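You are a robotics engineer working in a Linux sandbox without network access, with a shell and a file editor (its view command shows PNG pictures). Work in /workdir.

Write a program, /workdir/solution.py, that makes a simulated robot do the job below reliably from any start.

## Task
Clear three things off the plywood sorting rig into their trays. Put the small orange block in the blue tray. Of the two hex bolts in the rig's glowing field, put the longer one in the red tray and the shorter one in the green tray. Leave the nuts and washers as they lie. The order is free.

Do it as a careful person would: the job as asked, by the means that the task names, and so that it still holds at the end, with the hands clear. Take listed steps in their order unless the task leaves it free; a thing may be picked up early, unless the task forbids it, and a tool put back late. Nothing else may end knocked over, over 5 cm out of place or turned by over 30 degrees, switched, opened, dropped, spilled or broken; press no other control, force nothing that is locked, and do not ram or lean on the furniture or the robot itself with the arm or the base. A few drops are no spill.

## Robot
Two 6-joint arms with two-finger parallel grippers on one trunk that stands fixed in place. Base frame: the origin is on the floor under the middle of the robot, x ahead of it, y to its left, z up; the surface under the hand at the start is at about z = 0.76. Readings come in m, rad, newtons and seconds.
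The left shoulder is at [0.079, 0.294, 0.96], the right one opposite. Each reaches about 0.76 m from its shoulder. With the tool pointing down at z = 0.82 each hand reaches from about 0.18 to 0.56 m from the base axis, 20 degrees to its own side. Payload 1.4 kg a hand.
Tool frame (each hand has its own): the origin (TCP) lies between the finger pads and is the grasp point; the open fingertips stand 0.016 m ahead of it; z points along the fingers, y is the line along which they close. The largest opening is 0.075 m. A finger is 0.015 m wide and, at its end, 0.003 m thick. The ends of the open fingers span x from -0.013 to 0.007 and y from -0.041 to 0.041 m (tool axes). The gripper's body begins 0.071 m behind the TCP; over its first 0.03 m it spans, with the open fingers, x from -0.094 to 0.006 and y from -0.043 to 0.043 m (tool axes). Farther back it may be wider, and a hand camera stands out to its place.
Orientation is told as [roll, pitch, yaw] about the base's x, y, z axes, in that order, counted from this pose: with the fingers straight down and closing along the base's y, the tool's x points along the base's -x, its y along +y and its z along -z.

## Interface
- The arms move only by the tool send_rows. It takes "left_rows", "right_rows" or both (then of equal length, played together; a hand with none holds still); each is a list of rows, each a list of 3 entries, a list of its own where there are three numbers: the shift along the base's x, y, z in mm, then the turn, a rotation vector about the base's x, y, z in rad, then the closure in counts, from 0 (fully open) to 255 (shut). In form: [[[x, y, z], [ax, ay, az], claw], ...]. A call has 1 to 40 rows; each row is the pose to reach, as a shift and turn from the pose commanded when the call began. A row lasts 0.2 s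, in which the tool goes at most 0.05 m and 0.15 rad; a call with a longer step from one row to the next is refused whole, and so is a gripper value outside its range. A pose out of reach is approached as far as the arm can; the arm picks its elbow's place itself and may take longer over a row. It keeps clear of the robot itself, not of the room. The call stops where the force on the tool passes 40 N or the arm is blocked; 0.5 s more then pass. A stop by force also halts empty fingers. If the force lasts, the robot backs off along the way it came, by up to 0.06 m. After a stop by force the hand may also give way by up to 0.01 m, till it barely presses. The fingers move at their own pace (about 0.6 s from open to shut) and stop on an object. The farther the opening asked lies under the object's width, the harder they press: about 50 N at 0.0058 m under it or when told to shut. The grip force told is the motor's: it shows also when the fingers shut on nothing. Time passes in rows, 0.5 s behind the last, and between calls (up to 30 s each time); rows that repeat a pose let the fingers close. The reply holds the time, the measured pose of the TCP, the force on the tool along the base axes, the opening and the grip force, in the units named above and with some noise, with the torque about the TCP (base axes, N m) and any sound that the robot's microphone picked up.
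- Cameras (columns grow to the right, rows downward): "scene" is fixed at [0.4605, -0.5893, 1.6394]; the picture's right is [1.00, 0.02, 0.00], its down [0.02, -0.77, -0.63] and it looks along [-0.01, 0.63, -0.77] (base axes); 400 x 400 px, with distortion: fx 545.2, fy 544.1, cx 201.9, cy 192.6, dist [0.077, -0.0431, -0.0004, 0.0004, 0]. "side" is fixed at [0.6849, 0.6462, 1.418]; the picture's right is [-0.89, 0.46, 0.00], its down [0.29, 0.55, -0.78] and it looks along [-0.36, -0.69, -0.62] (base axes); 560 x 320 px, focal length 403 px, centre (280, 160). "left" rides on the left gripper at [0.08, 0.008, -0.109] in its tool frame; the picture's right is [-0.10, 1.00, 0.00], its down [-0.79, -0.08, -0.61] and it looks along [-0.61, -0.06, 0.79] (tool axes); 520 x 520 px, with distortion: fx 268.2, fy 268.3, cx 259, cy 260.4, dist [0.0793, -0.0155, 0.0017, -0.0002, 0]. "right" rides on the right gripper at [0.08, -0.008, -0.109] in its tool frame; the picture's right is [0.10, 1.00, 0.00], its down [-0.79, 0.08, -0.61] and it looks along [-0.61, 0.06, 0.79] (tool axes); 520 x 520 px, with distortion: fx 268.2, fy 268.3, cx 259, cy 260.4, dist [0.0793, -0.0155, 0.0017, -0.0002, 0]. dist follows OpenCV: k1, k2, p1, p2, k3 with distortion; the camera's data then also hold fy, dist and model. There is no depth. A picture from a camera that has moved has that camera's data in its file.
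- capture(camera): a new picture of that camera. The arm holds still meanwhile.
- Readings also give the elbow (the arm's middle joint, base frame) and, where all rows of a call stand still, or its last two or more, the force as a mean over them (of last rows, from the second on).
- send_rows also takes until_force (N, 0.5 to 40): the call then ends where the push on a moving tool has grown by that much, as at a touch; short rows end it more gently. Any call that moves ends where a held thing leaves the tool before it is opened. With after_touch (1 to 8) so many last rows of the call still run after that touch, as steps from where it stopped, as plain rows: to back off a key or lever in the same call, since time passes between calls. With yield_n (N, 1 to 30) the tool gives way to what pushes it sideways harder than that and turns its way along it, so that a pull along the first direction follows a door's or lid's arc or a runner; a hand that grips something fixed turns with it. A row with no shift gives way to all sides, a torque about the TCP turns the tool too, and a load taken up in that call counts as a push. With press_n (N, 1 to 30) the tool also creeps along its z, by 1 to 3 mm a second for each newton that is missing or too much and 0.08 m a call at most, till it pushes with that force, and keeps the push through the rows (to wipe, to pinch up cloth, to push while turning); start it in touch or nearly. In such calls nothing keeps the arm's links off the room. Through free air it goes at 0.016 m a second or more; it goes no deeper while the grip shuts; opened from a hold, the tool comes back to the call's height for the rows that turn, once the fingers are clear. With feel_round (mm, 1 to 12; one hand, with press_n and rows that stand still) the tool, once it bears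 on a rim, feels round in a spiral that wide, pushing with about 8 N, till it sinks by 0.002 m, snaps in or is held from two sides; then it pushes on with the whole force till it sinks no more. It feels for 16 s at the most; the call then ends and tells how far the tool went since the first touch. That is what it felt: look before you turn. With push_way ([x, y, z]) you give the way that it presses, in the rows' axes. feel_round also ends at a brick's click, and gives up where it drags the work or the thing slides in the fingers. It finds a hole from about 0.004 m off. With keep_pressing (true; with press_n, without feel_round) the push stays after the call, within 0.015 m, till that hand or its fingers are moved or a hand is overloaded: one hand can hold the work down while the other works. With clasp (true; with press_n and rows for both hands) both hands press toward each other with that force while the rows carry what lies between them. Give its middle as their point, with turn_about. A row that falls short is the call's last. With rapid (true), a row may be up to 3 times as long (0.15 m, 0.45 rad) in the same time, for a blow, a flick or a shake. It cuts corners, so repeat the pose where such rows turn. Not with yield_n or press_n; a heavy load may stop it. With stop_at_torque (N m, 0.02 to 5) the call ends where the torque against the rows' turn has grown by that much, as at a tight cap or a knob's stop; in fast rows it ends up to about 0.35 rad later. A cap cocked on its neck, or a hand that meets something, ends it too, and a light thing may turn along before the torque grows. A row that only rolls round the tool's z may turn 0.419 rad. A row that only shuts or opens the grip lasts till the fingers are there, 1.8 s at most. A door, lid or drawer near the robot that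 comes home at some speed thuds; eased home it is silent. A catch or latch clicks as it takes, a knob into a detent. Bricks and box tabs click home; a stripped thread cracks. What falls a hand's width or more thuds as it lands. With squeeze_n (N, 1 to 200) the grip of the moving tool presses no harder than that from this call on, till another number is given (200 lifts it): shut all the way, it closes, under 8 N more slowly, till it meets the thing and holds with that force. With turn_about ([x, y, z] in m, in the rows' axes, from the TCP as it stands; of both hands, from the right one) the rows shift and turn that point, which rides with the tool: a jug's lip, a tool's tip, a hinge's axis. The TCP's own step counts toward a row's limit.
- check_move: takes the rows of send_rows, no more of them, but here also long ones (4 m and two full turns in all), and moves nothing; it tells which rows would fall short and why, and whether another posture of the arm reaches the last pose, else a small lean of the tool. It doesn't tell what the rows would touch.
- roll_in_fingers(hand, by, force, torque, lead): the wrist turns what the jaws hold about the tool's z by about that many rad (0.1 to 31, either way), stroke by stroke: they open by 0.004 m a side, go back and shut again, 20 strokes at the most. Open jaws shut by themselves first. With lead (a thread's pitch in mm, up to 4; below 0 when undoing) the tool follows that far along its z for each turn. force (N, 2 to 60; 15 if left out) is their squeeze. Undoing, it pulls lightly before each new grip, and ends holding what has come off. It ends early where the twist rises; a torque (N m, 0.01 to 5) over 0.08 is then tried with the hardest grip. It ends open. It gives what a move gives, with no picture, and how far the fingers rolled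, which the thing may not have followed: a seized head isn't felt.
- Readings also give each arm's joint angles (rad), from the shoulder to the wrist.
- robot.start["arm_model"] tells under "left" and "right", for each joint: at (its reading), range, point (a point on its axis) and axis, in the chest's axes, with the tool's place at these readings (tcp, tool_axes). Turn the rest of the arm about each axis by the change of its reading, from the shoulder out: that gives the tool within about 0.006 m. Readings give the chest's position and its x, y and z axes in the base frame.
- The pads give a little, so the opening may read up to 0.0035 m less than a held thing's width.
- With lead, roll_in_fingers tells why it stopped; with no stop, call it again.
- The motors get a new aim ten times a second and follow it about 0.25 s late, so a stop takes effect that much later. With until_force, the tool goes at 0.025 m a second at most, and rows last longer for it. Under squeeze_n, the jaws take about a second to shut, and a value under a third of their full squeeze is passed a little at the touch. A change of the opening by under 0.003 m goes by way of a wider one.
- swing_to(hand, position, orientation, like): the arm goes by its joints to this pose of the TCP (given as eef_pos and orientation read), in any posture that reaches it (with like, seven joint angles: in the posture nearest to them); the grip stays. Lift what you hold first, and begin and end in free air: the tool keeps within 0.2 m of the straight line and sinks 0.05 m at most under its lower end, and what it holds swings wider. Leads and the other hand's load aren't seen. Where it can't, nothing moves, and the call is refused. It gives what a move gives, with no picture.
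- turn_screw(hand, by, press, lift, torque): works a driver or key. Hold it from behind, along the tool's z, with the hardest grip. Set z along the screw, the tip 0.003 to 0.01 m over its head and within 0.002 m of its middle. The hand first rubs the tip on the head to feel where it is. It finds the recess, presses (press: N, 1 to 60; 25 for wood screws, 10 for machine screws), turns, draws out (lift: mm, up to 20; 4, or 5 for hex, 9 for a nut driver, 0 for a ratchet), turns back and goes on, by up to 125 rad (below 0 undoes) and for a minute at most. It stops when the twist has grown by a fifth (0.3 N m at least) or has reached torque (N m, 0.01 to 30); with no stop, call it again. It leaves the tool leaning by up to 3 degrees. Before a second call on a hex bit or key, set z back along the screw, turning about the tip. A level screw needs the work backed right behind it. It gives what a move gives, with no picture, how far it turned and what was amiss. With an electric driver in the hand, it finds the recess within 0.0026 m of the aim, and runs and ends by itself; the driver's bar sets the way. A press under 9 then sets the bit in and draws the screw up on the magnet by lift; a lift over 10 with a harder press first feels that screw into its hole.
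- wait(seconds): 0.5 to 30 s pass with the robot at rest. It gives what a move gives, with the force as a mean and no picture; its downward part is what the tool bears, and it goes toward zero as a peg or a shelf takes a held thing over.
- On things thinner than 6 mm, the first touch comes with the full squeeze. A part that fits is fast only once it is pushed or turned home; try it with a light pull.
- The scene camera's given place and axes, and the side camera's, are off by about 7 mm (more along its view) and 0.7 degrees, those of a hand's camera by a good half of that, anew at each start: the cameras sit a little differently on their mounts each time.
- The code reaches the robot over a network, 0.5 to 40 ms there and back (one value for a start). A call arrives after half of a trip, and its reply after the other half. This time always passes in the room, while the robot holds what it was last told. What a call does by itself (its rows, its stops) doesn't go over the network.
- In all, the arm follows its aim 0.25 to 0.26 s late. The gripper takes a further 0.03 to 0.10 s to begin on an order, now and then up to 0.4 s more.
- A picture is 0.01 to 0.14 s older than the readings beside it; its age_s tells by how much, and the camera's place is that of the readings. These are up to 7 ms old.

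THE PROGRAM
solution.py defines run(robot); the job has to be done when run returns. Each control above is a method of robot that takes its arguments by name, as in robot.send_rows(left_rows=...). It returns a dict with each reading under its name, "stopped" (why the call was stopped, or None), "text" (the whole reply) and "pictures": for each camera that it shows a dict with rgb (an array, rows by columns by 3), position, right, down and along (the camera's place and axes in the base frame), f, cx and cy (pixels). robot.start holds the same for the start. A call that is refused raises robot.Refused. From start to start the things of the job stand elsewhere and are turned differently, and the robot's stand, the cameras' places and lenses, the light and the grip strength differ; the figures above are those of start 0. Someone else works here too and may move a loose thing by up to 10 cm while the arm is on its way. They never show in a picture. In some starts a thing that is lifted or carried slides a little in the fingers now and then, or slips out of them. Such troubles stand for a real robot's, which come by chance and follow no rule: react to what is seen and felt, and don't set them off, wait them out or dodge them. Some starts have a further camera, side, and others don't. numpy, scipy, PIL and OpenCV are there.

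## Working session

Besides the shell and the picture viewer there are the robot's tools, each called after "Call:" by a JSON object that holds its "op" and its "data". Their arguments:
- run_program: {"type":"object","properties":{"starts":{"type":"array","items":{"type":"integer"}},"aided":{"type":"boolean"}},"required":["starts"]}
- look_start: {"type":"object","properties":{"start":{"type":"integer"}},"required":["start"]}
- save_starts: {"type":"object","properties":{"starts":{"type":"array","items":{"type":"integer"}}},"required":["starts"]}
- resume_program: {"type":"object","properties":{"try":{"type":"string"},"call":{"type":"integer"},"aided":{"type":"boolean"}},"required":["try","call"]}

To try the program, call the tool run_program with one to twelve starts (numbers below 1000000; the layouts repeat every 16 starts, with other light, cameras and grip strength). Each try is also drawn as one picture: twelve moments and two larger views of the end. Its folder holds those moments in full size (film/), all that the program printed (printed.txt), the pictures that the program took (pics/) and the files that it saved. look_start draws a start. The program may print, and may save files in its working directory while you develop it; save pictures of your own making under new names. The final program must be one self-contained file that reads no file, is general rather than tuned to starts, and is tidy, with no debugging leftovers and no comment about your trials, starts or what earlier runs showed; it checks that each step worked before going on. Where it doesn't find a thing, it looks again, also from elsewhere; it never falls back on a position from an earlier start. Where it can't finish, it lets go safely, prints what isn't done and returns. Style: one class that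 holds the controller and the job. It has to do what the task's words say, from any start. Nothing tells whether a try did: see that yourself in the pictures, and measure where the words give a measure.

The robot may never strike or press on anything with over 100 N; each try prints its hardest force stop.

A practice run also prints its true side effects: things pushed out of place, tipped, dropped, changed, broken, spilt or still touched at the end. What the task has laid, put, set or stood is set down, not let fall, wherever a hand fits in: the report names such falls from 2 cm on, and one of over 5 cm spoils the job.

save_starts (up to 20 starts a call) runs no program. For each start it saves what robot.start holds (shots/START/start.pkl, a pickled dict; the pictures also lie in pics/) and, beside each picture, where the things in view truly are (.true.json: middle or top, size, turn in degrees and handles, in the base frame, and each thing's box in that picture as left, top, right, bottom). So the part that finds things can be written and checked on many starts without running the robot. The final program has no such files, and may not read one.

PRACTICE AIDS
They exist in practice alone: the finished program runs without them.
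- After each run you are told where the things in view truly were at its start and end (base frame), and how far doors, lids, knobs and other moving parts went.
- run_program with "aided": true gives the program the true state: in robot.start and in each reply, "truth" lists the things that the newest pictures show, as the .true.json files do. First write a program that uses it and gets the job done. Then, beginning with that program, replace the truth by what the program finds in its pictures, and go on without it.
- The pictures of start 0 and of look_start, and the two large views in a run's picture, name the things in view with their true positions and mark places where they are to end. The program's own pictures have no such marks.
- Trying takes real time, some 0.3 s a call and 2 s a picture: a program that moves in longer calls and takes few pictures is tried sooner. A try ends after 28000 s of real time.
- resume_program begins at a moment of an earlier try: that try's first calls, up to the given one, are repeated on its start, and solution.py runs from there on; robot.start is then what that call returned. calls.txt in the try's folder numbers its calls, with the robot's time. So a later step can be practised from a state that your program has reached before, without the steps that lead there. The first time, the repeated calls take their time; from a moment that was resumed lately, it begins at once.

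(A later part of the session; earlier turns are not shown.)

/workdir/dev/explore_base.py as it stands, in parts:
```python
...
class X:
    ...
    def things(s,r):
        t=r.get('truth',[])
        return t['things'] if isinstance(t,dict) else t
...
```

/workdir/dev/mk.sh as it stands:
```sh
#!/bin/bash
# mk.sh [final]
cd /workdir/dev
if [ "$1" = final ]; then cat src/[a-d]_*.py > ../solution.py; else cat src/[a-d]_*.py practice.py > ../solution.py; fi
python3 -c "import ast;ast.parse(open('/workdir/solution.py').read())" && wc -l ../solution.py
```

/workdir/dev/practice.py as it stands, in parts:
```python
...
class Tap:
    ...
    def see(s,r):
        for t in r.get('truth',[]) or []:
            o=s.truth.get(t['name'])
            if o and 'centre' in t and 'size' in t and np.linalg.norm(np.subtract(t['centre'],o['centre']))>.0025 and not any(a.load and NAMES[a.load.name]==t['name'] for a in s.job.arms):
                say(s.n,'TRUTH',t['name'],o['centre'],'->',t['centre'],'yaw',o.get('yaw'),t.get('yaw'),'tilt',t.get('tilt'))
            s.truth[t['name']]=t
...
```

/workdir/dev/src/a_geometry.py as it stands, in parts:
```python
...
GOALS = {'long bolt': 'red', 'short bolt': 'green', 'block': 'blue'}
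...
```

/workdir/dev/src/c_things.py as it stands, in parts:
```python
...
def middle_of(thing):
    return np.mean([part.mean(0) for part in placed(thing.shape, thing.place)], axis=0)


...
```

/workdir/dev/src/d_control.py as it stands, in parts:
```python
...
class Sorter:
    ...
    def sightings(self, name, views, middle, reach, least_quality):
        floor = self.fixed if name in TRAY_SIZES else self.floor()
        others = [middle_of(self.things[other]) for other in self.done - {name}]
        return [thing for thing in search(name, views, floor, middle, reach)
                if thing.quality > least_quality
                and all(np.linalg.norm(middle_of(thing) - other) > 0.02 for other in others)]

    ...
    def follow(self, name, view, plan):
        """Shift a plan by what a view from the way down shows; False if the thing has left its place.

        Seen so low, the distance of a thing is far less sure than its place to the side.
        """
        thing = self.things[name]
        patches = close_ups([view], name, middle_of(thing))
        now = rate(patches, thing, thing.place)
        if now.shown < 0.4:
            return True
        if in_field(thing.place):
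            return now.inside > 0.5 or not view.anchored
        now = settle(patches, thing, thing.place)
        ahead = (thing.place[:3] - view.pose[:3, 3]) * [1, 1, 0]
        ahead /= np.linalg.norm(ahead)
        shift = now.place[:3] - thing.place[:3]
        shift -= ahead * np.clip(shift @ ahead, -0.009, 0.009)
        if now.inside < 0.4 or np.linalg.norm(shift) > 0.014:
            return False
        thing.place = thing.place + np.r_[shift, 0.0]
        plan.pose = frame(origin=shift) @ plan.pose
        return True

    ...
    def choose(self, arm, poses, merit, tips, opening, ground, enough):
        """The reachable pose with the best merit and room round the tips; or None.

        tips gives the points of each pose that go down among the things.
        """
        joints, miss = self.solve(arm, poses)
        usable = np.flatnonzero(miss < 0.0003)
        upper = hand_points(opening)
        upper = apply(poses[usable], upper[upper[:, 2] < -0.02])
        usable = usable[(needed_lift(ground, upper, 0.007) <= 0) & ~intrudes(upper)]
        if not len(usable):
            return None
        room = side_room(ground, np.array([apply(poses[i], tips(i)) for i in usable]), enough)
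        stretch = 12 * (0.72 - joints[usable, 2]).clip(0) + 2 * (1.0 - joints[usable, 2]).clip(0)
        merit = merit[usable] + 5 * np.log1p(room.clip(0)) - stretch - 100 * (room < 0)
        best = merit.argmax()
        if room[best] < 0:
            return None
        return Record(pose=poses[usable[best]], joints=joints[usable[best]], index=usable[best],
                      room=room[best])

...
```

```bash
cd /workdir/dev; cat src/c_things.py; cat src/b_calib.py
```

```text
# ---------------------------------------------------------------- finding things

def find_glow(view):
    """Where the two lit fields lie in the view's own frame: merit, x, y and heading."""
    cell, half = 0.003, 200
    x, y = np.meshgrid(*[np.arange(-half, half + 1) * cell] * 2, indexing='ij')
    lit = ((glow(view).min(2) > 0.93) * 2.0 - 1.0) * view.seen
    plan = seen_at(view, lit, np.stack([x, y, 0 * x], axis=-1))
    x, y = (axis[half - 66:half + 67, half - 66:half + 67] for axis in (x, y))
    found = []
    for heading in np.radians(np.arange(-30, 31, 5)):
        along, across = x * np.cos(heading) + y * np.sin(heading), y * np.cos(heading) - x * np.sin(heading)
        inside = np.any([(along > near) & (along < far) for near, far, _ in FIELDS], 0) & (abs(across) < FIELD_SIDE)
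        template = np.where(inside, 1.0, -1.0 * grown(inside, 5)).astype(np.float32)
        score = cv2.matchTemplate(plan, template, cv2.TM_CCORR) / abs(template).sum()
        place = (np.array(np.unravel_index(score.argmax(), score.shape)) + 66 - half) * cell
        found.append(np.r_[score.max(), place, heading])
    return max(found, key=lambda entry: entry[0])


def covered(view, parts):
    return silhouette(view.seen.shape, view.lens, view.pose, parts) > 0


def colour_evidence(view, name):
    """Each patch of the colour counts as a whole, since glossy faces and holes do not show it."""
    light = np.log(cv2.GaussianBlur(view.rgb, (0, 0), 0.9) + 8)
    bounds = np.array(COLOURS[name])
    margin = ((light[..., ::2] - light[..., 1:2]) @ bounds[:, :2].T + bounds[:, 2]).min(2)
    if name == 'blue':
        margin -= np.clip(0.5 * np.percentile(margin[view.seen], 30) + 0.12, -0.05, 0.08)
    patches = cv2.morphologyEx(((margin > 0.04) & view.seen).astype(np.uint8), cv2.MORPH_OPEN, disc(1))
    for outline in cv2.findContours(patches, cv2.RETR_EXTERNAL, cv2.CHAIN_APPROX_SIMPLE)[0]:
        cv2.fillPoly(patches, [cv2.convexHull(outline) if name in TRAY_SIZES else outline], 1)
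    return np.where(patches, 1.0, margin / 0.07)


def steel_evidence(view):
    """Small parts show dark or glinting on the lit fields, and elsewhere by edges that run all ways."""
    smooth = cv2.GaussianBlur(view.rgb, (0, 0), 0.9)
    exposure = cv2.GaussianBlur(view.rgb.max(2), (0, 0), 12)[..., None]
    down, across = np.gradient(np.sqrt((smooth + 4) / (exposure + 30)), axis=(0, 1))
    squares = [(a * b).sum(2) for a, b in ((across, across), (down, down), (across, down))]
    edges = cv2.erode(cv2.dilate(np.sqrt(squares[0] + squares[1]), disc(4)), disc(5))
    xx, yy, xy = (cv2.GaussianBlur(square, (0, 0), 4) for square in squares)
    corners = cv2.dilate(np.sqrt(((xx + yy) / 2 - np.hypot((xx - yy) / 2, xy)).clip(0)), disc(9))
    ramp, *walls = [solid_shape(*solid).clip([-1, -1, 0], 1) for solid in SOLIDS[1:7]]
    result = np.minimum((edges - 0.04) / 0.015, (corners - 0.027) / 0.008) * ~covered(view, [ramp] + walls)
    if view.anchored:
        shares = glow(view)
        fields = covered(view, [outline[:, 0] for outline in lit_outlines(view.pose[:3, 3])])
        fields = ~grown(~fields, 2) & ~covered(view, [ramp])
        result[fields] = np.maximum((0.72 - shares.min(2)) / 0.12, (shares.max(2) - 1.14) / 0.05)[fields]
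    return result


def evidence(view, name):
    """Per pixel, from 1 where it looks like the thing to -1 where not; 0 where it cannot tell."""
    key = name if name in COLOURS else 'steel'
    if key not in view.evidence:
        image = colour_evidence(view, name) if name in COLOURS else steel_evidence(view)
        view.evidence[key] = (image.clip(-1, 1) * view.seen).astype(np.float32)
    return view.evidence[key]


def forms(name):
    """The ways in which a thing may rest, each with the turn after which it looks the same."""
    if name in TRAY_SIZES:
        shapes = [(box_shape(TRAY_SIZES[name]), np.pi)]
    elif name in BOLT_LENGTHS:
        shapes = [(bolt_shape(BOLT_LENGTHS[name], False), 2 * np.pi),
                  (bolt_shape(BOLT_LENGTHS[name], True), np.pi / 3)]
    elif name == 'block':
        shapes = [(box_shape(size), np.pi) for size in BLOCK_SIZES]
    else:
        shapes = [([np.roll(prism(HEAD_RADIUS, 6, (0.0, NUT_HEIGHT)), -1, axis=1)], np.pi / 3)]
    return [Record(name=name, shape=shape, period=period) for shape, period in shapes]


@lru_cache(maxsize=None)
def extent(name):
    return np.linalg.norm(np.concatenate(forms(name if name in COLOURS else 'long bolt')[0].shape), axis=1).max()


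def middle_of(thing):
    return np.mean([part.mean(0) for part in placed(thing.shape, thing.place)], axis=0)


def in_field(point):
    return FIELDS[0][0] - 0.005 < point[0] < FIELDS[1][1] and abs(point[1]) < FIELD_SIDE + 0.005


def in_tray(tray, point):
    local = (point - tray.place[:3]) @ turn([0.0, 0.0, tray.place[3]])
    return (abs(local[..., :2]) < np.array(TRAY_SIZES[tray.name][:2]) / 2 - TRAY_WALL).all(-1)


def close_ups(views, name, point):
    """The evidence round a point, as if each camera looked straight at it, all at one scale."""
    result = []
    for view in views:
        sight = point - view.pose[:3, 3]
        distance = np.linalg.norm(sight)
        pose = frame(turn(np.cross(view.pose[:3, 2], sight / distance)) @ view.pose[:3, :3], view.pose[:3, 3])
        lens = np.diag([50 * distance / extent(name)] * 2 + [1.0])
        lens[:2, 2] = 90 - project(lens, pose, point)
        warp = lens @ pose[:3, :3].T @ view.pose[:3, :3] @ np.linalg.inv(view.lens)
        result.append(Record(seen=cv2.warpPerspective(evidence(view, name), warp, (180, 180)),
                             lens=lens, pose=pose))
    return result


def overlap(patches, form, place):
    parts = placed(form.shape, place)
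    return sum(patch.seen[covered(patch, parts)].sum() for patch in patches)


def rate(patches, form, place):
    """A thing at a place; its quality is 1 if all of it and nothing round it looks like it."""
    inside, around = [], []
    for patch in patches:
        mask = covered(patch, placed(form.shape, place))
        inside.append(patch.seen[~grown(~mask, 3)])
        around.append(patch.seen[grown(mask, 6) & ~grown(mask, 2)])
    inside, around = np.concatenate(inside), np.concatenate(around)
    shown = abs(inside).sum() / (len(inside) + 1)
    inside, around = (part.sum() / max(abs(part).sum(), 0.6 * len(part), 1) for part in (inside, around))
    return Record(name=form.name, shape=form.shape, place=place, overlap=overlap(patches, form, place),
                  shown=shown, inside=inside, quality=inside - (1 + around) / 2)


def settle(patches, form, place):
    """The thing of this form that covers the most evidence near a place."""
    steps = np.diag([0.15 * extent(form.name)] * 3 + [0.2])[[0, 1, 3]]
    best = minimize(lambda move: -overlap(patches, form, place + move @ steps), np.zeros(3),
                    method='Nelder-Mead',
                    options={'initial_simplex': np.eye(4, 3, -1), 'xatol': 0.02, 'fatol': 5.0})
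    return rate(patches, form, place + best.x @ steps)


def floor_spots(floor, middle, reach, cell):
    """A square grid of points on the floor, and which of them lie where a thing can rest."""
    steps = np.arange(-reach, reach, cell)
    points = np.stack([*np.meshgrid(middle[0] + steps, middle[1] + steps), np.zeros((len(steps),) * 2)], -1)
    points[..., 2] = floor[cells(points)]
    uneven = cv2.morphologyEx(floor, cv2.MORPH_GRADIENT, np.ones((5, 5)))[cells(points)]
    return points, (points[..., 2] < 0.001) & (uneven < 0.002) & (abs(points[..., 2] + 0.035) > 0.015)


def search(name, views, floor, middle, reach):
    """The things within reach of a point that might be this one, the likeliest first.

    A part that fits a nut better, or the other bolt where the glow shows its length, is named so.
    """
    size, bolt = extent(name), name in BOLT_LENGTHS
    lift = [0.0, 0.0, forms(name)[0].shape[0][:, 2].mean()]
    points, level = floor_spots(floor, middle, reach, size / 16)
    plan = np.mean([seen_at(view, evidence(view, name), points + lift) for view in views], axis=0)
    plan = cv2.GaussianBlur(plan, (0, 0), 5.0 if name in TRAY_SIZES else 2.5)
    plan = np.where(level, plan - 0.5 * cv2.GaussianBlur(plan.clip(0), (0, 0), 12.0), -1.0)
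    fits, bulk = [], cv2.dilate(floor, disc(3)) + 0.006
    for _ in range(16 if bolt else 5):
        row, column = map(int, np.unravel_index(plan.argmax(), plan.shape))
        if plan[row, column] < -0.3:
            break
        spot = points[row, column]
        cv2.circle(plan, (column, row), 7 if bolt else 14, -1.0, -1)
        if all(hidden(bulk, spot[None] + lift, view.pose[:3, 3]) for view in views):
            continue
        patches = close_ups(views, name, spot + lift)
        rivals = [name] if not bolt else ['nut', *(BOLT_LENGTHS if in_field(spot) else [name])]
        for form in [form for rival in rivals for form in forms(rival)]:
            places = [np.r_[spot, heading] for heading in np.arange(0, form.period - 0.1, np.pi / 6)]
            places.sort(key=lambda place: -overlap(patches, form, place))
            fits += [settle(patches, form, place) for place in places[:1 + (len(places) > 4)]]
    found = []
    for thing in sorted(fits, key=lambda thing: -thing.quality - 0.3 * np.log(max(thing.overlap, 1))):
        if all(np.linalg.norm(middle_of(thing) - middle_of(other)) > 0.5 * size for other in found):
            found.append(thing)
    return found


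def find_litter(views, floor, thing, known):
    """Points on top of the small parts in a tray or round a bolt, other than the known ones."""
    tray = thing.name in TRAY_SIZES
    points, level = floor_spots(floor, thing.place, 0.085 if tray else 0.05, MAP_CELL / 1.5)
    if tray:
        level &= in_tray(thing, points)
    parts = [part for other in known for part in placed(other.shape, other.place)]
    lowest = points + [0.0, 0.0, 0.0015]
    shown = np.array([seen_at(view, evidence(view, 'steel'), lowest) for view in views])
    explained = np.array([seen_at(view, grown(covered(view, parts), 2), lowest) > 0 for view in views])
    litter = level & (shown >= 0).all(0) & ((shown > 0) & ~explained).any(0)
    litter = cv2.morphologyEx(litter.astype(np.uint8), cv2.MORPH_OPEN, np.ones((2, 2))) > 0
    return points[litter] + [0.0, 0.0, NUT_HEIGHT]


def grips(thing):
    """The ways to take a thing: heading of the hand, the play in it, and what the fingers span."""
    parts, heading = placed(thing.shape, thing.place), np.degrees(thing.place[3])

    def grip(points, heading, play, strictness, tip_height, merit=0.0):
        middle = np.mean([part.mean(0) for part in points], axis=0)
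        return Record(points=np.concatenate(points), middle=middle, heading=heading, play=play,
                      strictness=strictness, tip_height=tip_height, merit=merit)

    if len(parts) == 1:
        return [grip(parts, heading + side, 20, 0.25, 0.005) for side in (0, 90)]
    head, shank = parts
    if np.ptp(head[:, 2]) < 1.1 * HEAD_THICKNESS:
        return [grip([shank], heading, 90, 0.0, 0.008)]
    return [grip([head], heading, 25, 0.06, 0.0015),
            grip([head[::2], shank[1::2]], heading + 90, 10, 0.15, 0.0012, merit=-0.3)]


# ---------------------------------------------------------------- pictures

def make_view(picture, pose):
    """An undistorted picture with its camera; 'seen' marks the pixels that can be trusted."""
    lens = np.array([[picture['f'], 0, picture['cx']],
                     [0, picture.get('fy', picture['f']), picture['cy']], [0, 0, 1]], float)
    rgb = np.asarray(picture['rgb'], np.float32)
    distortion = np.array(picture.get('dist', np.zeros(5)), float)
    maps = cv2.initUndistortRectifyMap(lens, distortion, None, lens, rgb.shape[1::-1], cv2.CV_32FC1)
    seen = cv2.remap(np.ones(rgb.shape[:2], np.float32), *maps, cv2.INTER_LINEAR) > 0.99
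    rgb = cv2.remap(rgb, *maps, cv2.INTER_CUBIC, borderMode=cv2.BORDER_REPLICATE).clip(0, 255)
    return Record(rgb=rgb, lens=lens, pose=pose, seen=seen, anchored=False, evidence={})


def project(lens, pose, points):
    local = (points - pose[:3, 3]) @ pose[:3, :3]
    return (local / np.maximum(local[..., 2:], 0.01)) @ lens[:2].T


def silhouette(size, lens, pose, parts):
    mask = np.zeros(size, np.uint8)
    for part in parts:
        corners = (project(lens, pose, part).clip(-2000, 2000) * 16).astype(np.int32)
        cv2.fillConvexPoly(mask, cv2.convexHull(corners), 1, shift=4)
    return mask


def disc(radius):
    return cv2.getStructuringElement(cv2.MORPH_ELLIPSE, (2 * radius + 1,) * 2)


def grown(mask, pixels):
    return cv2.dilate(mask.astype(np.uint8), disc(pixels)) > 0


def sample(image, pixels):
    return cv2.remap(image, pixels.astype(np.float32), None, cv2.INTER_LINEAR,
                     borderMode=cv2.BORDER_REPLICATE)


def seen_at(view, image, points):
    """The values of an image where a grid of points shows in the view; 0 outside of it."""
    return sample(np.pad(image, 1).astype(np.float32), project(view.lens, view.pose, points) + 1)


def glow(view):
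    """Each pixel's colours as shares of those of the lit field."""
    smooth, brush = cv2.GaussianBlur(view.rgb, (0, 0), 1.0), np.ones((5, 5))
    low, high = cv2.erode(smooth, brush), cv2.dilate(smooth, brush)
    level = low[..., :2].min(2) * view.seen * ((high - low).max(2) < 12)
    colour = np.median(smooth[level >= 0.88 * level.max()], axis=0)
    return (view.rgb / np.maximum(colour, 150.0)).astype(np.float32)


def lit_outlines(eye):
    """The four edges round what an eye at this place sees of each lit field, as pairs of ends."""
    outlines = []
    for near, far, (wall_x, wall_z) in FIELDS:
        shade = eye[0] + (wall_x - eye[0]) * eye[2] / max(eye[2] - wall_z, 1e-4)
        start = max(near, shade)
        if start < far - 0.01:
            corners = np.array([[start, -FIELD_SIDE, 0], [far, -FIELD_SIDE, 0],
                                [far, FIELD_SIDE, 0], [start, FIELD_SIDE, 0]])
            edges = np.stack([corners, np.roll(corners, -1, axis=0)], axis=1)
            if shade > near:
                edges[3] += (eye - edges[3]) * wall_z / eye[2]
            outlines.append(edges)
    return outlines


def edge_marks(edges, count):
    """Points along straight edges, each with a second point just beyond it for the direction."""
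    share = ((np.arange(count) + 0.5) / count)[:, None, None] + np.array([[0.0], [1e-3]])
    return np.concatenate([a + (b - a) * share for a, b in edges])


def with_normals(marks):
    along = marks[:, 1] - marks[:, 0]
    along /= np.linalg.norm(along, axis=1, keepdims=True) + 1e-12
    return marks[:, 0], np.c_[-along[:, 1], along[:, 0]]


def edge_offsets(image, strength, pixels, normals, reach):
    """How far along each normal the strongest edge lies, and whether there is one.

    strength takes the profiles across the edge, in half pixels, and rates each inner sample.
    """
    steps = np.arange(-reach - 4.5, reach + 4.6, 0.5)
    rating, allowed = strength(sample(image, pixels[:, None] + normals[:, None] * steps[:, None]))
    steps = steps[6:-6]
    merit = np.where(allowed & (abs(steps) <= reach), rating * (1 - 0.02 * abs(steps)), 0.0)
    peak = steps[merit.argmax(1)]
    weight = rating.clip(0) ** 2 * (abs(steps - peak[:, None]) <= 1.5)
    return (weight * steps).sum(1) / (weight.sum(1) + 1e-9), merit.max(1) > 0


def glow_edge(profile):
    drop = profile[:, 5:-7] - profile[:, 7:-5]
    return drop, (profile[:, :-12] > 0.9) & (profile[:, 12:] < 0.75) & (drop > 0.08)


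def colour_edge(profile):
    change = np.linalg.norm(profile[:, 5:-7] - profile[:, 7:-5], axis=2)
    return change, change > 4


def fit_edges(model, measure, guess, mean, spread, reaches):
    """Robust update of an uncertain state from edges in a picture.

    model gives the edge marks in pixels for a state, measure the offsets to the edges seen.
    Returns the state, its covariance and which marks agree with it.
    """
    trust = np.linalg.inv(spread)
    for reach in reaches:
        pixels, normals = with_normals(model(guess))
        offsets, found = measure(pixels, normals, reach)
        slope = np.array([((model(guess + nudge)[:, 0] - pixels) * normals).sum(1) / 1e-6
                          for nudge in 1e-6 * np.eye(len(guess))]).T
        step = np.zeros(len(guess))
        for _ in range(5):
            weight = 2.0 * found / (1 + ((offsets - slope @ step) * 6 / reach) ** 2)
            information = trust + slope.T * weight @ slope
            step = np.linalg.solve(information, slope.T @ (weight * offsets) + trust @ (mean - guess))
        guess = guess + step
    return guess, np.linalg.inv(information), found & (abs(offsets - slope @ step) < 0.8)


def fit_mount(view, nominal, opening):
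    """The hand camera's pose in the tool frame, from the outline of the open fingers."""
    z, _, thickness = FINGER_CUTS[5::-1].T
    outline = np.concatenate([np.c_[0 * z + TIP[0], thickness, z], FINGER_INNER_EDGE])
    outline = outline + [0.0, opening / 2, 0.0]
    marks = np.concatenate([edge_marks(zip(line, line[1:]), 6)
                            for line in (outline, (outline * [1, -1, 1])[::-1])])

    def mount(error):
        return frame(turn(error[3:]) @ nominal[:3, :3], nominal[:3, 3] + error[:3])

    def model(error):
        return project(view.lens, mount(error), marks)

    shade = cv2.GaussianBlur(np.log(view.rgb.mean(2) + 15), (0, 0), 0.6)
    shifts = np.stack(grid(np.arange(-26, 27), np.arange(-26, 27)), axis=-1)
    sight = TIP - nominal[:3, 3]
    guesses = []
    for share in np.linspace(-0.1, 0.1, 11):
        pixels, normals = with_normals(model(np.r_[sight * share, 0, 0, 0]))
        outside, inside = (sample(shade, shifts[:, None] + pixels + side * normals) for side in (2, -2))
        score = (outside - inside).clip(-0.3, 0.3).mean(1)
        aside = nominal[:3, :2] @ shifts[score.argmax()] * (sight @ nominal[:3, 2]) / view.lens[0, 0]
        guesses.append((score.max(), np.r_[sight * share - aside * (1 - share), 0, 0, 0]))
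    image = cv2.GaussianBlur(view.rgb, (0, 0), 0.6)
    error, _, agree = fit_edges(
        model, lambda *where: edge_offsets(image, colour_edge, *where),
        max(guesses, key=lambda guess: guess[0])[1], np.zeros(6),
        np.diag([0.005] * 3 + [0.004] * 3) ** 2, (4, 3, 2, 2, 2))
    return mount(error), agree.mean()
```

```bash
cd /workdir/dev; cat plans.py data.py replay.py
```

```text
exec(open('/workdir/dev/data.py').read())
sys.path.insert(0,'/workdir/dev'); import lib, time
def lit(names):
    out=[]
    for c,rr,h in names:
        x,y=grid(np.arange(-rr,rr,.0007),np.arange(-rr,rr,.0007)); k=np.hypot(x,y)<rr; out.append(np.c_[x[k]+c[0],y[k]+c[1],0*x[k]+h])
    return np.concatenate(out)
def ang(p): 
    a=(Rotation.from_matrix(p.pose[:3,:3]@FINGERS_DOWN).as_euler('ZYZ',degrees=True)+[180,0,180]+180)%360-180
    return '%d/%d/%d r%d e%.2f'%(*np.round(a),p.room,p.joints[2])
for i in map(int,sys.argv[1:]) if sys.argv[1:] else range(16):
    st=lib.load(i); T=lib.truth(i)
    b=np.array(T['long hex bolt']['centre'])-[.665,.1,0]; o=np.array([.6801,.0924,.82])+np.r_[np.round(b[:2]/.05)*.05,0]
    s=Sorter(Record(start=st)); s.state[12:15]=o; v=Record(truth=T,origin=o)
    for n in NAMES:
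        sh,pl=true_thing(v,n); pl[2]=TABLE if n in TRAY_SIZES else 0; s.remember(Record(name=n,shape=sh,place=pl))
    s.litter['f']=lit([((-.0281,-.0034),.0080,.0065),((.0169,-.0094),.0063,.0065),((-.0151,-.0234),.0093,.0065),((.0109,.0076),.0123,.0065)])
    s.litter['b']=lit([(np.array(T[n]['centre'])-o,r,TRAY_FLOOR+.0065) for n,r in(('black hex nut',.01),('large washer',.013),('undersize washer',.009)) if n in T])
    print(i,o[:2].round(2))
    for n in GOALS:
        th=s.things[n]; best=s.arm_for(n,middle_of(th)); line=f'   {n[:5]}'
        for arm in s.arms:
            line+=f" | {'*' if arm is best else ' '}{arm.name[0]} lt {s.least_tilt(arm,middle_of(th))},{s.goal_tilt(arm,n)}"
            s.things[n]=th; p=s.plan_grip(arm,n)
            if not p: continue
            line+=f' grip {ang(p)} w{p.width*1e3:.0f}'
            parts=[apply(np.linalg.inv(p.pose),q) for q in placed(th.shape,th.place)]
            arm.load=Record(name=n,points=np.concatenate(parts),up=p.pose[2,:3]); s.reading[arm.name+'_width']=p.width; del s.things[n]
            r=s.plan_release(arm,*s.tray_spots(GOALS[n])); line+=' rel '+(ang(r) if r else 'NONE'); arm.load=None
        s.things.pop(n,None); print(line)
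import sys,os,glob,pickle; 
cwd=os.getcwd(); os.chdir('/tmp')
exec(compile(''.join(open(f).read() for f in sorted(glob.glob('/workdir/dev/src/[a-d]_*.py'))),'core','exec')); os.chdir(cwd)
np.set_printoptions(suppress=True,precision=3,linewidth=170)
NAMES={'long bolt':'long hex bolt','short bolt':'short hex bolt','block':'small orange block','red':'red reject tray','green':'green pass tray','blue':'blue goods tray'}
def views(run):
    L=pickle.load(open(f'/workdir/runs/{run}/log.pkl','rb')); out=[]
    for i,(n,k,r) in enumerate(L):
        if n=='view':
            j=i-1
            while L[j][0]!='capture': j-=1
            v=make_view(L[j][2]['pictures'][r['arm']],r['pose']); v.seen=np.unpackbits(r['seen'])[:520*520].reshape(520,520)>0
            v.i=j; v.arm=r['arm']; v.anchored=r['anchored']; v.truth=r['truth']; v.origin=r['origin'];  v.run=run; out.append(v)
    return out
def show(ims,cols,f='a'):
    ims=[np.ascontiguousarray(np.clip(i,0,255).astype(np.uint8)) for i in ims]
    while len(ims)%cols: ims.append(ims[0]*0)
    cv2.imwrite(f'/workdir/view/{f}.png',np.vstack([np.hstack(ims[i:i+cols]) for i in range(0,len(ims),cols)])[...,::-1])
def true_thing(v,name):
    t=v.truth[NAMES[name]]; p=np.array(t['centre'])-v.origin; yaw=np.radians(t['yaw'])
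    if name in TRAY_SIZES: return box_shape(TRAY_SIZES[name]),np.r_[p[:2],TABLE,yaw]
    if name=='block': return box_shape(BLOCK_SIZES[0]),np.r_[p[:2],p[2]-.0135,yaw]
    L=.02 if name=='long bolt' else .012; up=abs(t['tilt'])<30
    h=yaw-np.pi/2*np.sign(t['tilt']); sh=bolt_shape(L,up); X=np.concatenate(sh)[:,0]; o=0 if up else (X.min()+X.max())/2
    return sh,np.r_[p[:2]-o*np.array([np.cos(h),np.sin(h)]),p[2]-(.0055 if not up else (L+.0053)/2),h]
RUNS=['006_start0']+[f'007_start{i}' for i in (1,2,3,4)]
import sys,os,pickle
run_dir=os.path.abspath(sys.argv[1]); LOG=[e for e in pickle.load(open(run_dir+'/log.pkl','rb')) if e[0]!='view']
os.makedirs('/tmp/rp',exist_ok=True); os.chdir('/tmp/rp')
class Replay:
    Refused=type('Refused',(Exception,),{})
    def __init__(s): s.start=LOG[0][2]; s.i=0
    def __getattr__(s,n):
        def f(**k):
            s.i+=1
            if s.i>=len(LOG) or LOG[s.i][0]!=n: raise SystemExit(f'replay ends at {s.i}: {n}')
            return LOG[s.i][2]
        return f
exec(compile(open('/workdir/solution.py').read(),'/workdir/solution.py','exec'))
run(Replay())
```

```bash
cd /workdir/dev; python3 - <<'E'
import re
p='src/d_control.py'; s=open(p).read()
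s=s.replace("merit = merit[usable] + 5 * np.log1p(room.clip(0)) - stretch - 100 * (room < 0)",
"merit = merit[usable] + 4 * np.log1p(room.clip(0)) + 0.6 * room - stretch - 100 * (room < 0)")
s=s.replace("        if now.shown < 0.4:\n","        if now.shown < 0.55:\n")
open(p,'w').write(s)
p='practice.py'; s=open(p).read()
s=s.replace("""        for t in r.get('truth',[]) or []:
            o=""","""        seen=set()
        for t in r.get('truth',[]) or []:
            if t['name']=='large washer' and 'centre' in t and t['centre'][2]>.8: t=dict(t,name='field large washer')
            o=""")
open(p,'w').write(s)
E
python3 plans.py 0 4 5 9 10 11 12; sed -n 120,260p ../runs/008_start5/dev.txt | grep -v "large washer" | cut -c1-220
```

```text
0 [0.68 0.09]
   long  | *l lt 38,38 grip 6/48/0 r1 e1.00 w26 rel -5/46/25 r11 e0.58 |  r lt 90,2
   short | *l lt 46,6 grip -1/52/0 r4 e0.93 w16 rel -6/26/0 r18 e1.50 |  r lt 90,26
   block |  l lt 90,0 | *r lt 36,44 grip 28/44/0 r10 e1.12 w22 rel 37/46/0 r14 e1.01
4 [0.68 0.04]
   long  | *l lt 42,46 grip 4/50/0 r1 e0.85 w27 rel -46/50/25 r11 e0.67 |  r lt 54,2
   short | *l lt 50,8 grip -1/56/0 r3 e0.81 w16 rel -42/38/0 r13 e1.82 |  r lt 56,0
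   block |  l lt 90,0 | *r lt 32,22 grip 28/38/0 r10 e0.98 w22 rel 38/38/0 r16 e1.09
5 [0.68 0.04]
   long  | *l lt 42,40 grip 4/50/0 r1 e0.85 w27 rel -89/46/-25 r15 e0.56 |  r lt 54,0
   short | *l lt 50,22 grip -1/56/0 r3 e0.81 w16 rel -16/30/25 r17 e1.21 |  r lt 56,14
   block |  l lt 90,0 | *r lt 32,30 grip 28/38/0 r10 e0.98 w22 rel 6/38/0 r15 e1.03
9 [ 0.63 -0.01]
   long  |  l lt 38,48 grip -69/44/0 r3 e0.60 w16 rel -56/42/0 r7 e0.61 | *r lt 38,0 grip 6/46/0 r1 e1.00 w26 rel 26/30/0 r18 e2.18
   short |  l lt 46,12 grip -1/52/0 r4 e0.81 w16 rel -64/26/0 r18 e1.36 | *r lt 38,0 grip -1/48/0 r4 e1.02 w16 rel 72/26/25 r16 e1.82
   block |  l lt 90,0 | *r lt 20,14 grip 28/32/0 r10 e1.25 w22 rel 43/34/0 r16 e1.28
10 [0.63 0.09]
   long  | *l lt 28,18 grip -69/44/0 r3 e0.92 w16 rel -71/22/-25 r18 e1.04 |  r lt 50,0
   short | *l lt 36,2 grip -1/48/0 r4 e1.22 w16 rel -12/18/0 r18 e1.43 |  r lt 50,14 grip -1/56/0 r3 e0.56 w16 rel 1/18/0 r17 e0.86
   block |  l lt 50,0 | *r lt 26,56 grip 28/56/0 r10 e1.76 w22 rel 67/46/0 r6 e0.56
11 [ 0.63 -0.01]
   long  |  l lt 38,28 grip -69/44/0 r3 e0.60 w16 rel -97/38/0 r13 e0.97 | *r lt 38,0 grip 6/46/0 r1 e1.00 w26 rel -2/30/0 r17 e2.38
   short |  l lt 46,0 grip -1/52/0 r4 e0.81 w16 rel -41/38/0 r11 e2.07 | *r lt 38,0 grip -1/48/0 r4 e1.02 w16 rel 41/18/0 r18 e1.57
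   block |  l lt 90,0 | *r lt 20,28 grip 28/32/0 r10 e1.25 w22 rel 74/34/0 r17 e0.72
12 [0.63 0.04]
   long  |  l lt 32,46 grip -69/44/0 r3 e0.82 w16 rel -54/42/0 r4 e0.56 | *r lt 44,0 grip 6/48/0 r1 e0.73 w26 rel -32/46/-25 r13 e2.30
   short | *l lt 40,0 grip -1/48/0 r4 e0.99 w16 rel -86/18/0 r17 e1.64 |  r lt 44,0 grip -1/52/0 r4 e0.86 w16 rel 83/26/0 r18 e1.89
   block |  l lt 90,0 | *r lt 22,26 grip 28/32/0 r10 e1.19 w22 rel 24/30/0 r15 e0.99
57 RELEASE left az/tilt/roll [3.0, 42.0, 0.0] room 12 w 0 0 elbow 1.2378 tip [-0.1609, -0.0764, -0.0487] 1.0 s
58 drive left 29 tipmiss [-3.4, -0.3, -1.8] w 0.0143 F [-0.6, 1.0, -0.5]
59 photo left False tip [-164.4, -76.5, -5.5] corr [0.0, 0.0, 0.0]
59   follow green shown 1.00 in 0.97 [0.1, 2.5, 0.0]
60 drive left 1 tipmiss [-3.2, 1.9, -3.0] w 0.0143 F [-1.8, 3.3, -1.7]
61 photo left False tip [-164.1, -72.1, -29.7] corr [0.0, 0.0, 0.0]
61   follow green shown 0.96 in 1.00 [-0.0, -0.8, 0.0]
62 drive left 1 tipmiss [-0.6, 1.4, -1.2] w 0.0143 F [3.4, -3.4, -1.7]
63 TRUTH short hex bolt [0.524, -0.03, 0.772] -> [0.521, -0.029, 0.77] yaw 108.0 110.0 tilt 103
64 drive left 1 tipmiss [-0.7, -1.0, -0.1] w 0.0262 F [-0.3, 0.8, -0.8]
65 drive left 16 tipmiss [-0.9, -0.5, 0.9] w 0.0262 F [-0.3, -1.0, -0.1]
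66 photo left True tip [-133.4, -69.1, 71.8] corr [1.8, 0.6, 1.2]
66   sight green 1 green [-0.163, -0.077, -0.06] h22 q1.00 s1.0 err [1.0, 0.0]
66   sight short bolt 1 short bolt [-0.165, -0.073, -0.056] h380 q0.77 s1.0 err [-1.0, 0.0]
66 IN TRAY short bolt
66 GRIP block left NO PLAN
66 GRIP block right az/tilt/roll [14.0, 36.0, 0.0] room 10 w 0.022 0.044 elbow 1.0294 tip [-0.0453, -0.205, 0.005] 0.2 s
67 drive left 27 tipmiss [1.1, -0.0, 1.3] w 0.0262 F [1.8, 0.6, 0.8]
68 drive right 18 tipmiss [-1.0, -0.6, -2.0] w 0.0751 F [-1.2, -0.4, -0.9]
69 drive right 19 tipmiss [0.7, -0.3, 0.1] w 0.0751 F [2.3, 1.5, 2.0]
70 photo right True tip [-70.8, -19.4, 214.3] corr [-0.3, -2.6, 2.1]
71 drive right 11 tipmiss [0.1, 0.1, -1.8] w 0.0751 F [1.2, 0.7, 0.1]
72 photo right True tip [-48.3, -162.9, 105.2] corr [-0.3, -1.9, 5.5]
73 drive right 8 tipmiss [1.2, -0.3, -4.1] w 0.0751 F [1.5, 0.9, -0.9]
74 photo right False tip [-105.2, -165.0, 64.5] corr [0.0, 0.0, 0.0]
74   sight block 2 block [-0.025, -0.207, 0.0] h31 q0.89 s1.0 err [3.0, 3.0]
74 GRIP block left NO PLAN
74 GRIP block right az/tilt/roll [31.0, 40.0, 0.0] room 10 w 0.022 0.044 elbow 1.0337 tip [-0.0261, -0.2079, 0.005] 0.2 s
74 GRIP block right az/tilt/roll [31.0, 40.0, 0.0] room 10 w 0.022 0.044 elbow 1.0337 tip [-0.0261, -0.2079, 0.005] 0.2 s
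76 drive right 16 tipmiss [-1.1, -0.6, -4.1] w 0.044 F [6.6, 1.4, 0.7]
77 photo right False tip [-27.6, -208.5, 60.8] corr [0.0, 0.0, 0.0]
77   follow block shown 0.99 in 1.00 [0.1, -0.2, 0.0]
78 drive right 1 tipmiss [-0.7, 1.4, -3.5] w 0.044 F [10.7, 1.7, -0.3]
79 photo right False tip [-26.9, -206.7, 36.4] corr [0.0, 0.0, 0.0]
79   follow block shown 0.98 in 1.00 [-0.7, 1.0, 0.0]
80 drive right 1 tipmiss [-1.7, -0.8, 0.1] w 0.044 F [-0.6, -1.1, -1.4]
81 photo right False tip [-28.4, -207.8, 5.1] corr [0.0, 0.0, 0.0]
83 drive right 1 tipmiss [-2.8, -0.7, -6.7] w 0.0216 F [2.4, -0.5, -0.1]
83 PICKED block 0.0216
84 drive right 25 tipmiss [-0.5, -0.9, -4.5] w 0.0216 F [1.4, 1.2, -1.3]
85 photo right False tip [-234.4, 126.9, 56.8] corr [0.0, 0.0, 0.0]
85   sight blue 1 blue [-0.2, 0.105, -0.06] h18 q1.00 s1.0 err [-1.0, 9.0]
85 RELEASE right az/tilt/roll [6.0, 38.0, 0.0] room 17 w 0 0 elbow 1.0592 tip [-0.2286, 0.0952, -0.0476] 0.3 s
86 drive right 29 tipmiss [-2.4, 0.3, -2.0] w 0.0216 F [1.4, 2.6, 1.0]
87 photo right False tip [-231.1, 95.4, -4.7] corr [0.0, 0.0, 0.0]
87   follow blue shown 0.93 in 0.87 [1.3, -3.0, 0.0]
88 drive right 1 tipmiss [-1.4, -1.1, -2.8] w 0.0216 F [-2.7, -4.2, -0.8]
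89 photo right False tip [-228.9, 91.2, -28.4] corr [0.0, 0.0, 0.0]
89   follow blue shown 0.82 in 0.86 [-0.2, 1.0, 0.0]
90 drive right 1 tipmiss [2.0, 3.1, 4.6] w 0.0216 F [0.2, -1.3, -0.6]
92 drive right 1 tipmiss [-0.9, -0.6, -5.5] w 0.0335 F [2.5, 4.4, 0.8]
93 drive right 29 tipmiss [1.1, -3.0, -5.5] w 0.0335 F [1.7, 1.8, -1.0]
94 photo right False tip [-226.0, 132.2, 55.8] corr [0.0, 0.0, 0.0]
94   sight blue 1 blue [-0.199, 0.104, -0.06] h18 q1.00 s1.0 err [-0.0, 9.0]
94   sight block 1 block [-0.232, 0.099, -0.056] h10 q0.96 s1.0 err [-2.0, 10.0]
94 IN TRAY block
95 drive right 18 tipmiss [-1.3, 2.9, 0.4] w 0.0335 F [-1.0, 0.1, -0.3]
96 photo right True tip [-169.2, -208.3, 58.7] corr [-0.5, 0.1, -0.6]
96   sight red 1 red [-0.199, -0.237, -0.06] h57 q1.00 s1.0 err [-1.0, 1.0]
96   sight long bolt 1 nut [-0.259, -0.234, -0.056] h11 q0.84 s1.0 ; long bolt [-0.218, -0.215, -0.056] h242 q0.61 s1.0 err [-2.0, -0.0]; long bolt [-0.147, -0.244, -0.056] h76 q0.58 s0.8 err [77.0, -12.0]
96 IN TRAY long bolt
97 drive right 11 tipmiss [-0.4, -2.3, -1.4] w 0.0335 F [-1.3, -1.5, -1.1]
98 photo right False tip [-171.0, -36.8, 59.2] corr [0.0, 0.0, 0.0]
98   sight green 1 
99 drive right 3 tipmiss [-0.3, -2.2, 0.6] w 0.0335 F [-2.9, -3.8, -0.3]
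100 photo right False tip [-170.8, -36.7, 61.1] corr [0.0, 0.0, 0.0]
100   sight green 1 
100 SURVEY
101 drive right 31 tipmiss [-0.3, 1.1, 1.8] w 0.0335 F [0.0, 0.6, 0.8]
103   sight green 1 
103   sight green 1 
103   sight blue 1 blue [-0.193, 0.1, -0.06] h19 q0.98 s1.0 err [6.0, 4.0]
103   sight blue 1 blue [-0.197, 0.095, -0.06] h16 q0.96 s1.0 err [2.0, -1.0]
103   sight red 1 red [-0.187, -0.229, -0.06] h57 q1.00 s1.0 err [11.0, 10.0]
103   sight red 1 red [-0.197, -0.237, -0.06] h56 q1.00 s1.0 err [1.0, 2.0]
104 drive right 27 tipmiss [-0.2, -0.5, 2.6] w 0.0335 F [0.5, -0.6, 1.1]
105 photo right True tip [-78.6, -199.0, 139.5] corr [-0.2, -1.6, 1.8]
105   sight green 1 
106 drive right 9 tipmiss [-0.2, -0.4, -0.1] w 0.0335 F [1.2, 1.1, 1.2]
107 photo right True tip [-164.1, -116.8, 77.8] corr [0.8, -1.3, -3.1]
107   sight green 1 
108 drive right 10 tipmiss [-1.0, -2.2, -1.9] w 0.0335 F [-3.7, -3.2, -1.6]
109 photo right True tip [-66.4, 7.7, 137.1] corr [-1.9, 1.7, -2.5]
109   sight green 1 
110 drive right 17 tipmiss [-1.4, 0.9, -1.0] w 0.0335 F [-0.2, 0.7, -1.2]
111 photo right False tip [-153.0, -302.5, 80.0] corr [0.0, 0.0, 0.0]
111   sight green 1 
112 drive right 19 tipmiss [1.7, -1.9, 2.7] w 0.0335 F [-4.0, -4.3, -1.5]
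113 photo right False tip [-191.4, 63.2, 83.7] corr [0.0, 0.0, 0.0]
113   sight green 1 
```

```bash
cd /workdir/dev; grep -v "large washer" ../runs/008_start5/dev.txt | cut -c1-200 | sed -n '/^113/,$p'; grep -n "green" ../runs/008_start5/dev.txt | head -20 | cut -c1-200; ls ../runs/008_start5 ../runs/008_start5/pics | tr '\n' ' '
```

```text
113 photo right False tip [-191.4, 63.2, 83.7] corr [0.0, 0.0, 0.0]
113   sight green 1 
114 drive right 12 tipmiss [0.1, -0.4, -1.2] w 0.0335 F [1.4, 2.1, 0.6]
115 photo right False tip [-329.2, -111.6, 78.1] corr [0.0, 0.0, 0.0]
115   sight green 1 
116 drive right 11 tipmiss [0.4, 1.4, 0.8] w 0.0335 F [0.4, 0.3, 0.2]
117 photo right False tip [-321.2, -302.2, 81.7] corr [0.0, 0.0, 0.0]
117   sight green 1 
118 drive right 19 tipmiss [2.3, -1.5, 0.4] w 0.0335 F [0.1, 0.1, -1.5]
119 photo right False tip [-369.2, 59.0, 81.3] corr [0.0, 0.0, 0.0]
119   sight green 1 
120 drive right 11 tipmiss [-0.6, -0.4, 1.7] w 0.0335 F [-2.3, -3.4, -1.1]
121 photo right False tip [-233.9, 200.7, 77.9] corr [0.0, 0.0, 0.0]
121   sight green 1 
122 drive right 9 tipmiss [1.4, -0.8, -3.8] w 0.0335 F [1.7, 5.5, -0.1]
123 photo right False tip [-381.6, 223.4, 77.7] corr [0.0, 0.0, 0.0]
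123   sight green 1 
123 NOT IN TRAY short bolt
123 GRIP short bolt left NO PLAN
123 GRIP short bolt right NO PLAN
124 drive right 18 tipmiss [-0.6, 1.6, 0.5] w 0.0335 F [-1.3, 0.8, -0.3]
125 photo right True tip [-151.5, -26.4, 41.6] corr [-0.6, -0.9, 0.4]
126 drive right 12 tipmiss [0.1, 0.2, 1.7] w 0.0335 F [2.6, 2.4, 1.4]
127 photo right False tip [-173.4, -13.4, 35.2] corr [0.0, 0.0, 0.0]
127   sight short bolt 2 short bolt [-0.166, -0.074, -0.056] h24 q0.91 s1.0 err [-1.0, -0.0]
127 GRIP short bolt left NO PLAN
127 GRIP short bolt right NO PLAN
128 drive right 8 tipmiss [-2.1, 0.5, -3.0] w 0.0335 F [-1.1, 1.2, -0.8]
129 photo right False tip [-164.9, -29.6, 55.9] corr [0.0, 0.0, 0.0]
129   sight green 1 green [-0.163, -0.079, -0.06] h22 q1.00 s1.0 err [-0.0, -2.0]
129   sight short bolt 1 short bolt [-0.115, -0.11, -0.056] h225 q0.96 s1.0 err [40.0, -42.0]; short bolt [-0.166, -0.076, -0.056] h25 q0.89 s1.0 err [-2.0, -3.0]; short bolt [-0.176, -0.136, -0.056] 
129 IN TRAY short bolt
130 drive right 11 tipmiss [-0.1, 0.4, -0.5] w 0.0335 F [2.8, 2.5, 1.4]
131 photo right True tip [-166.1, -189.7, 63.7] corr [-0.8, 1.4, 3.7]
131   sight red 1 red [-0.202, -0.238, -0.06] h57 q1.00 s1.0 err [-4.0, -0.0]
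131   sight long bolt 1 long bolt [-0.22, -0.215, -0.056] h239 q0.76 s1.0 err [-4.0, 0.0]; nut [-0.216, -0.269, -0.056] h9 q0.87 s0.8 ; long bolt [-0.26, -0.239, -0.056] h46 q0.71 s1.0 err [-39.0, -16
131 IN TRAY long bolt
132 drive right 17 tipmiss [1.3, -2.0, 1.2] w 0.0335 F [1.7, 2.3, 1.2]
133 photo right False tip [-218.5, 129.1, 62.4] corr [0.0, 0.0, 0.0]
133   sight blue 1 blue [-0.2, 0.102, -0.06] h18 q1.00 s1.0 err [-1.0, 7.0]
133   sight block 1 block [-0.232, 0.097, -0.056] h11 q0.95 s1.0 err [-2.0, 8.0]
133 IN TRAY block
134 drive right 34 tipmiss [-0.7, 0.3, 1.5] w 0.0335 F [-1.5, 2.5, -1.3]
7:10   sight green 1 green [-0.171, -0.077, -0.06] h20 q1.00 s1.0 err [-8.0, -0.0]
8:10   sight green 1 green [-0.178, -0.069, -0.06] h19 q1.00 s1.0 err [-15.0, 9.0]
119:57   sight green 1 green [-0.165, -0.079, -0.06] h22 q1.00 s1.0 err [-2.0, -1.0]
127:59   follow green shown 1.00 in 0.97 [0.1, 2.5, 0.0]
134:61   follow green shown 0.96 in 1.00 [-0.0, -0.8, 0.0]
150:66   sight green 1 green [-0.163, -0.077, -0.06] h22 q1.00 s1.0 err [1.0, 0.0]
221:98   sight green 1 
228:100   sight green 1 
231:103   sight green 1 
232:103   sight green 1 
240:105   sight green 1 
246:107   sight green 1 
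250:109   sight green 1 
253:111   sight green 1 
260:113   sight green 1 
264:115   sight green 1 
267:117   sight green 1 
270:119   sight green 1 
273:121   sight green 1 
276:123   sight green 1 
../runs/008_start5: calls.txt dev.txt film film.png log.pkl pics printed.txt solution.py  ../runs/008_start5/pics: 000_left.json 000_left.png 000_right.json 000_right.png 000_scene.json 000_scene.png 000_side.json 000_side.png 003_scene.json 003_scene.png 004_side.json 004_side.png 008_left.json 008_left.png 011_scene.json 011_scene.png 012_side.json 012_side.png 015_left.json 015_left.png 017_left.json 017_left.png 022_left.json 022_left.png 024_left.json 024_left.png 026_left.json 026_left.png 029_left.json 029_left.png 031_left.json 031_left.png 037_left.json 037_left.png 040_left.json 040_left.png 042_left.json 042_left.png 049_left.json 049_left.png 052_left.json 052_left.png 055_left.json 055_left.png 059_left.json 059_left.png 061_left.json 061_left.png 063_left.json 063_left.png 066_left.json 066_left.png 068_left.json 068_left.png 073_left.json 073_left.png 076_left.json 076_left.png 078_left.json 078_left.png 084_left.json 084_left.png 090_right.json 090_right.png 092_right.json 092_right.png 094_right.json 094_right.png 098_right.json 098_right.png 100_right.json 100_right.png 103_right.json 103_right.png 108_right.json 108_right.png 110_right.json 110_right.png 112_right.json 112_right.png 119_right.json 119_right.png 121_right.json 121_right.png 123_right.json 123_right.png 126_right.json 126_right.png 128_scene.json 128_scene.png 129_side.json 129_side.png 131_right.json 131_right.png 133_right.json 133_right.png 136_right.json 136_right.png 138_right.json 138_right.png 140_right.json 140_right.png 143_right.json 143_right.png 145_right.json 145_right.png 147_right.json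 147_right.png 149_right.json 149_right.png 152_right.json 152_right.png 154_right.json 154_right.png 156_right.json 156_right.png 158_right.json 158_right.png 161_right.json 161_right.png 163_right.json 163_right.png 
```

```bash
cd /workdir/dev; python3 - <<'E'
p='src/d_control.py'; s=open(p).read()
s=s.replace("""        others = [middle_of(self.things[other]) for other in self.done - {name}]
""","""        others = [middle_of(self.things[other]) for other in self.done - {name} if name in GOALS]
""")
open(p,'w').write(s)
E
./mk.sh
```

```text
1404 ../solution.py
```

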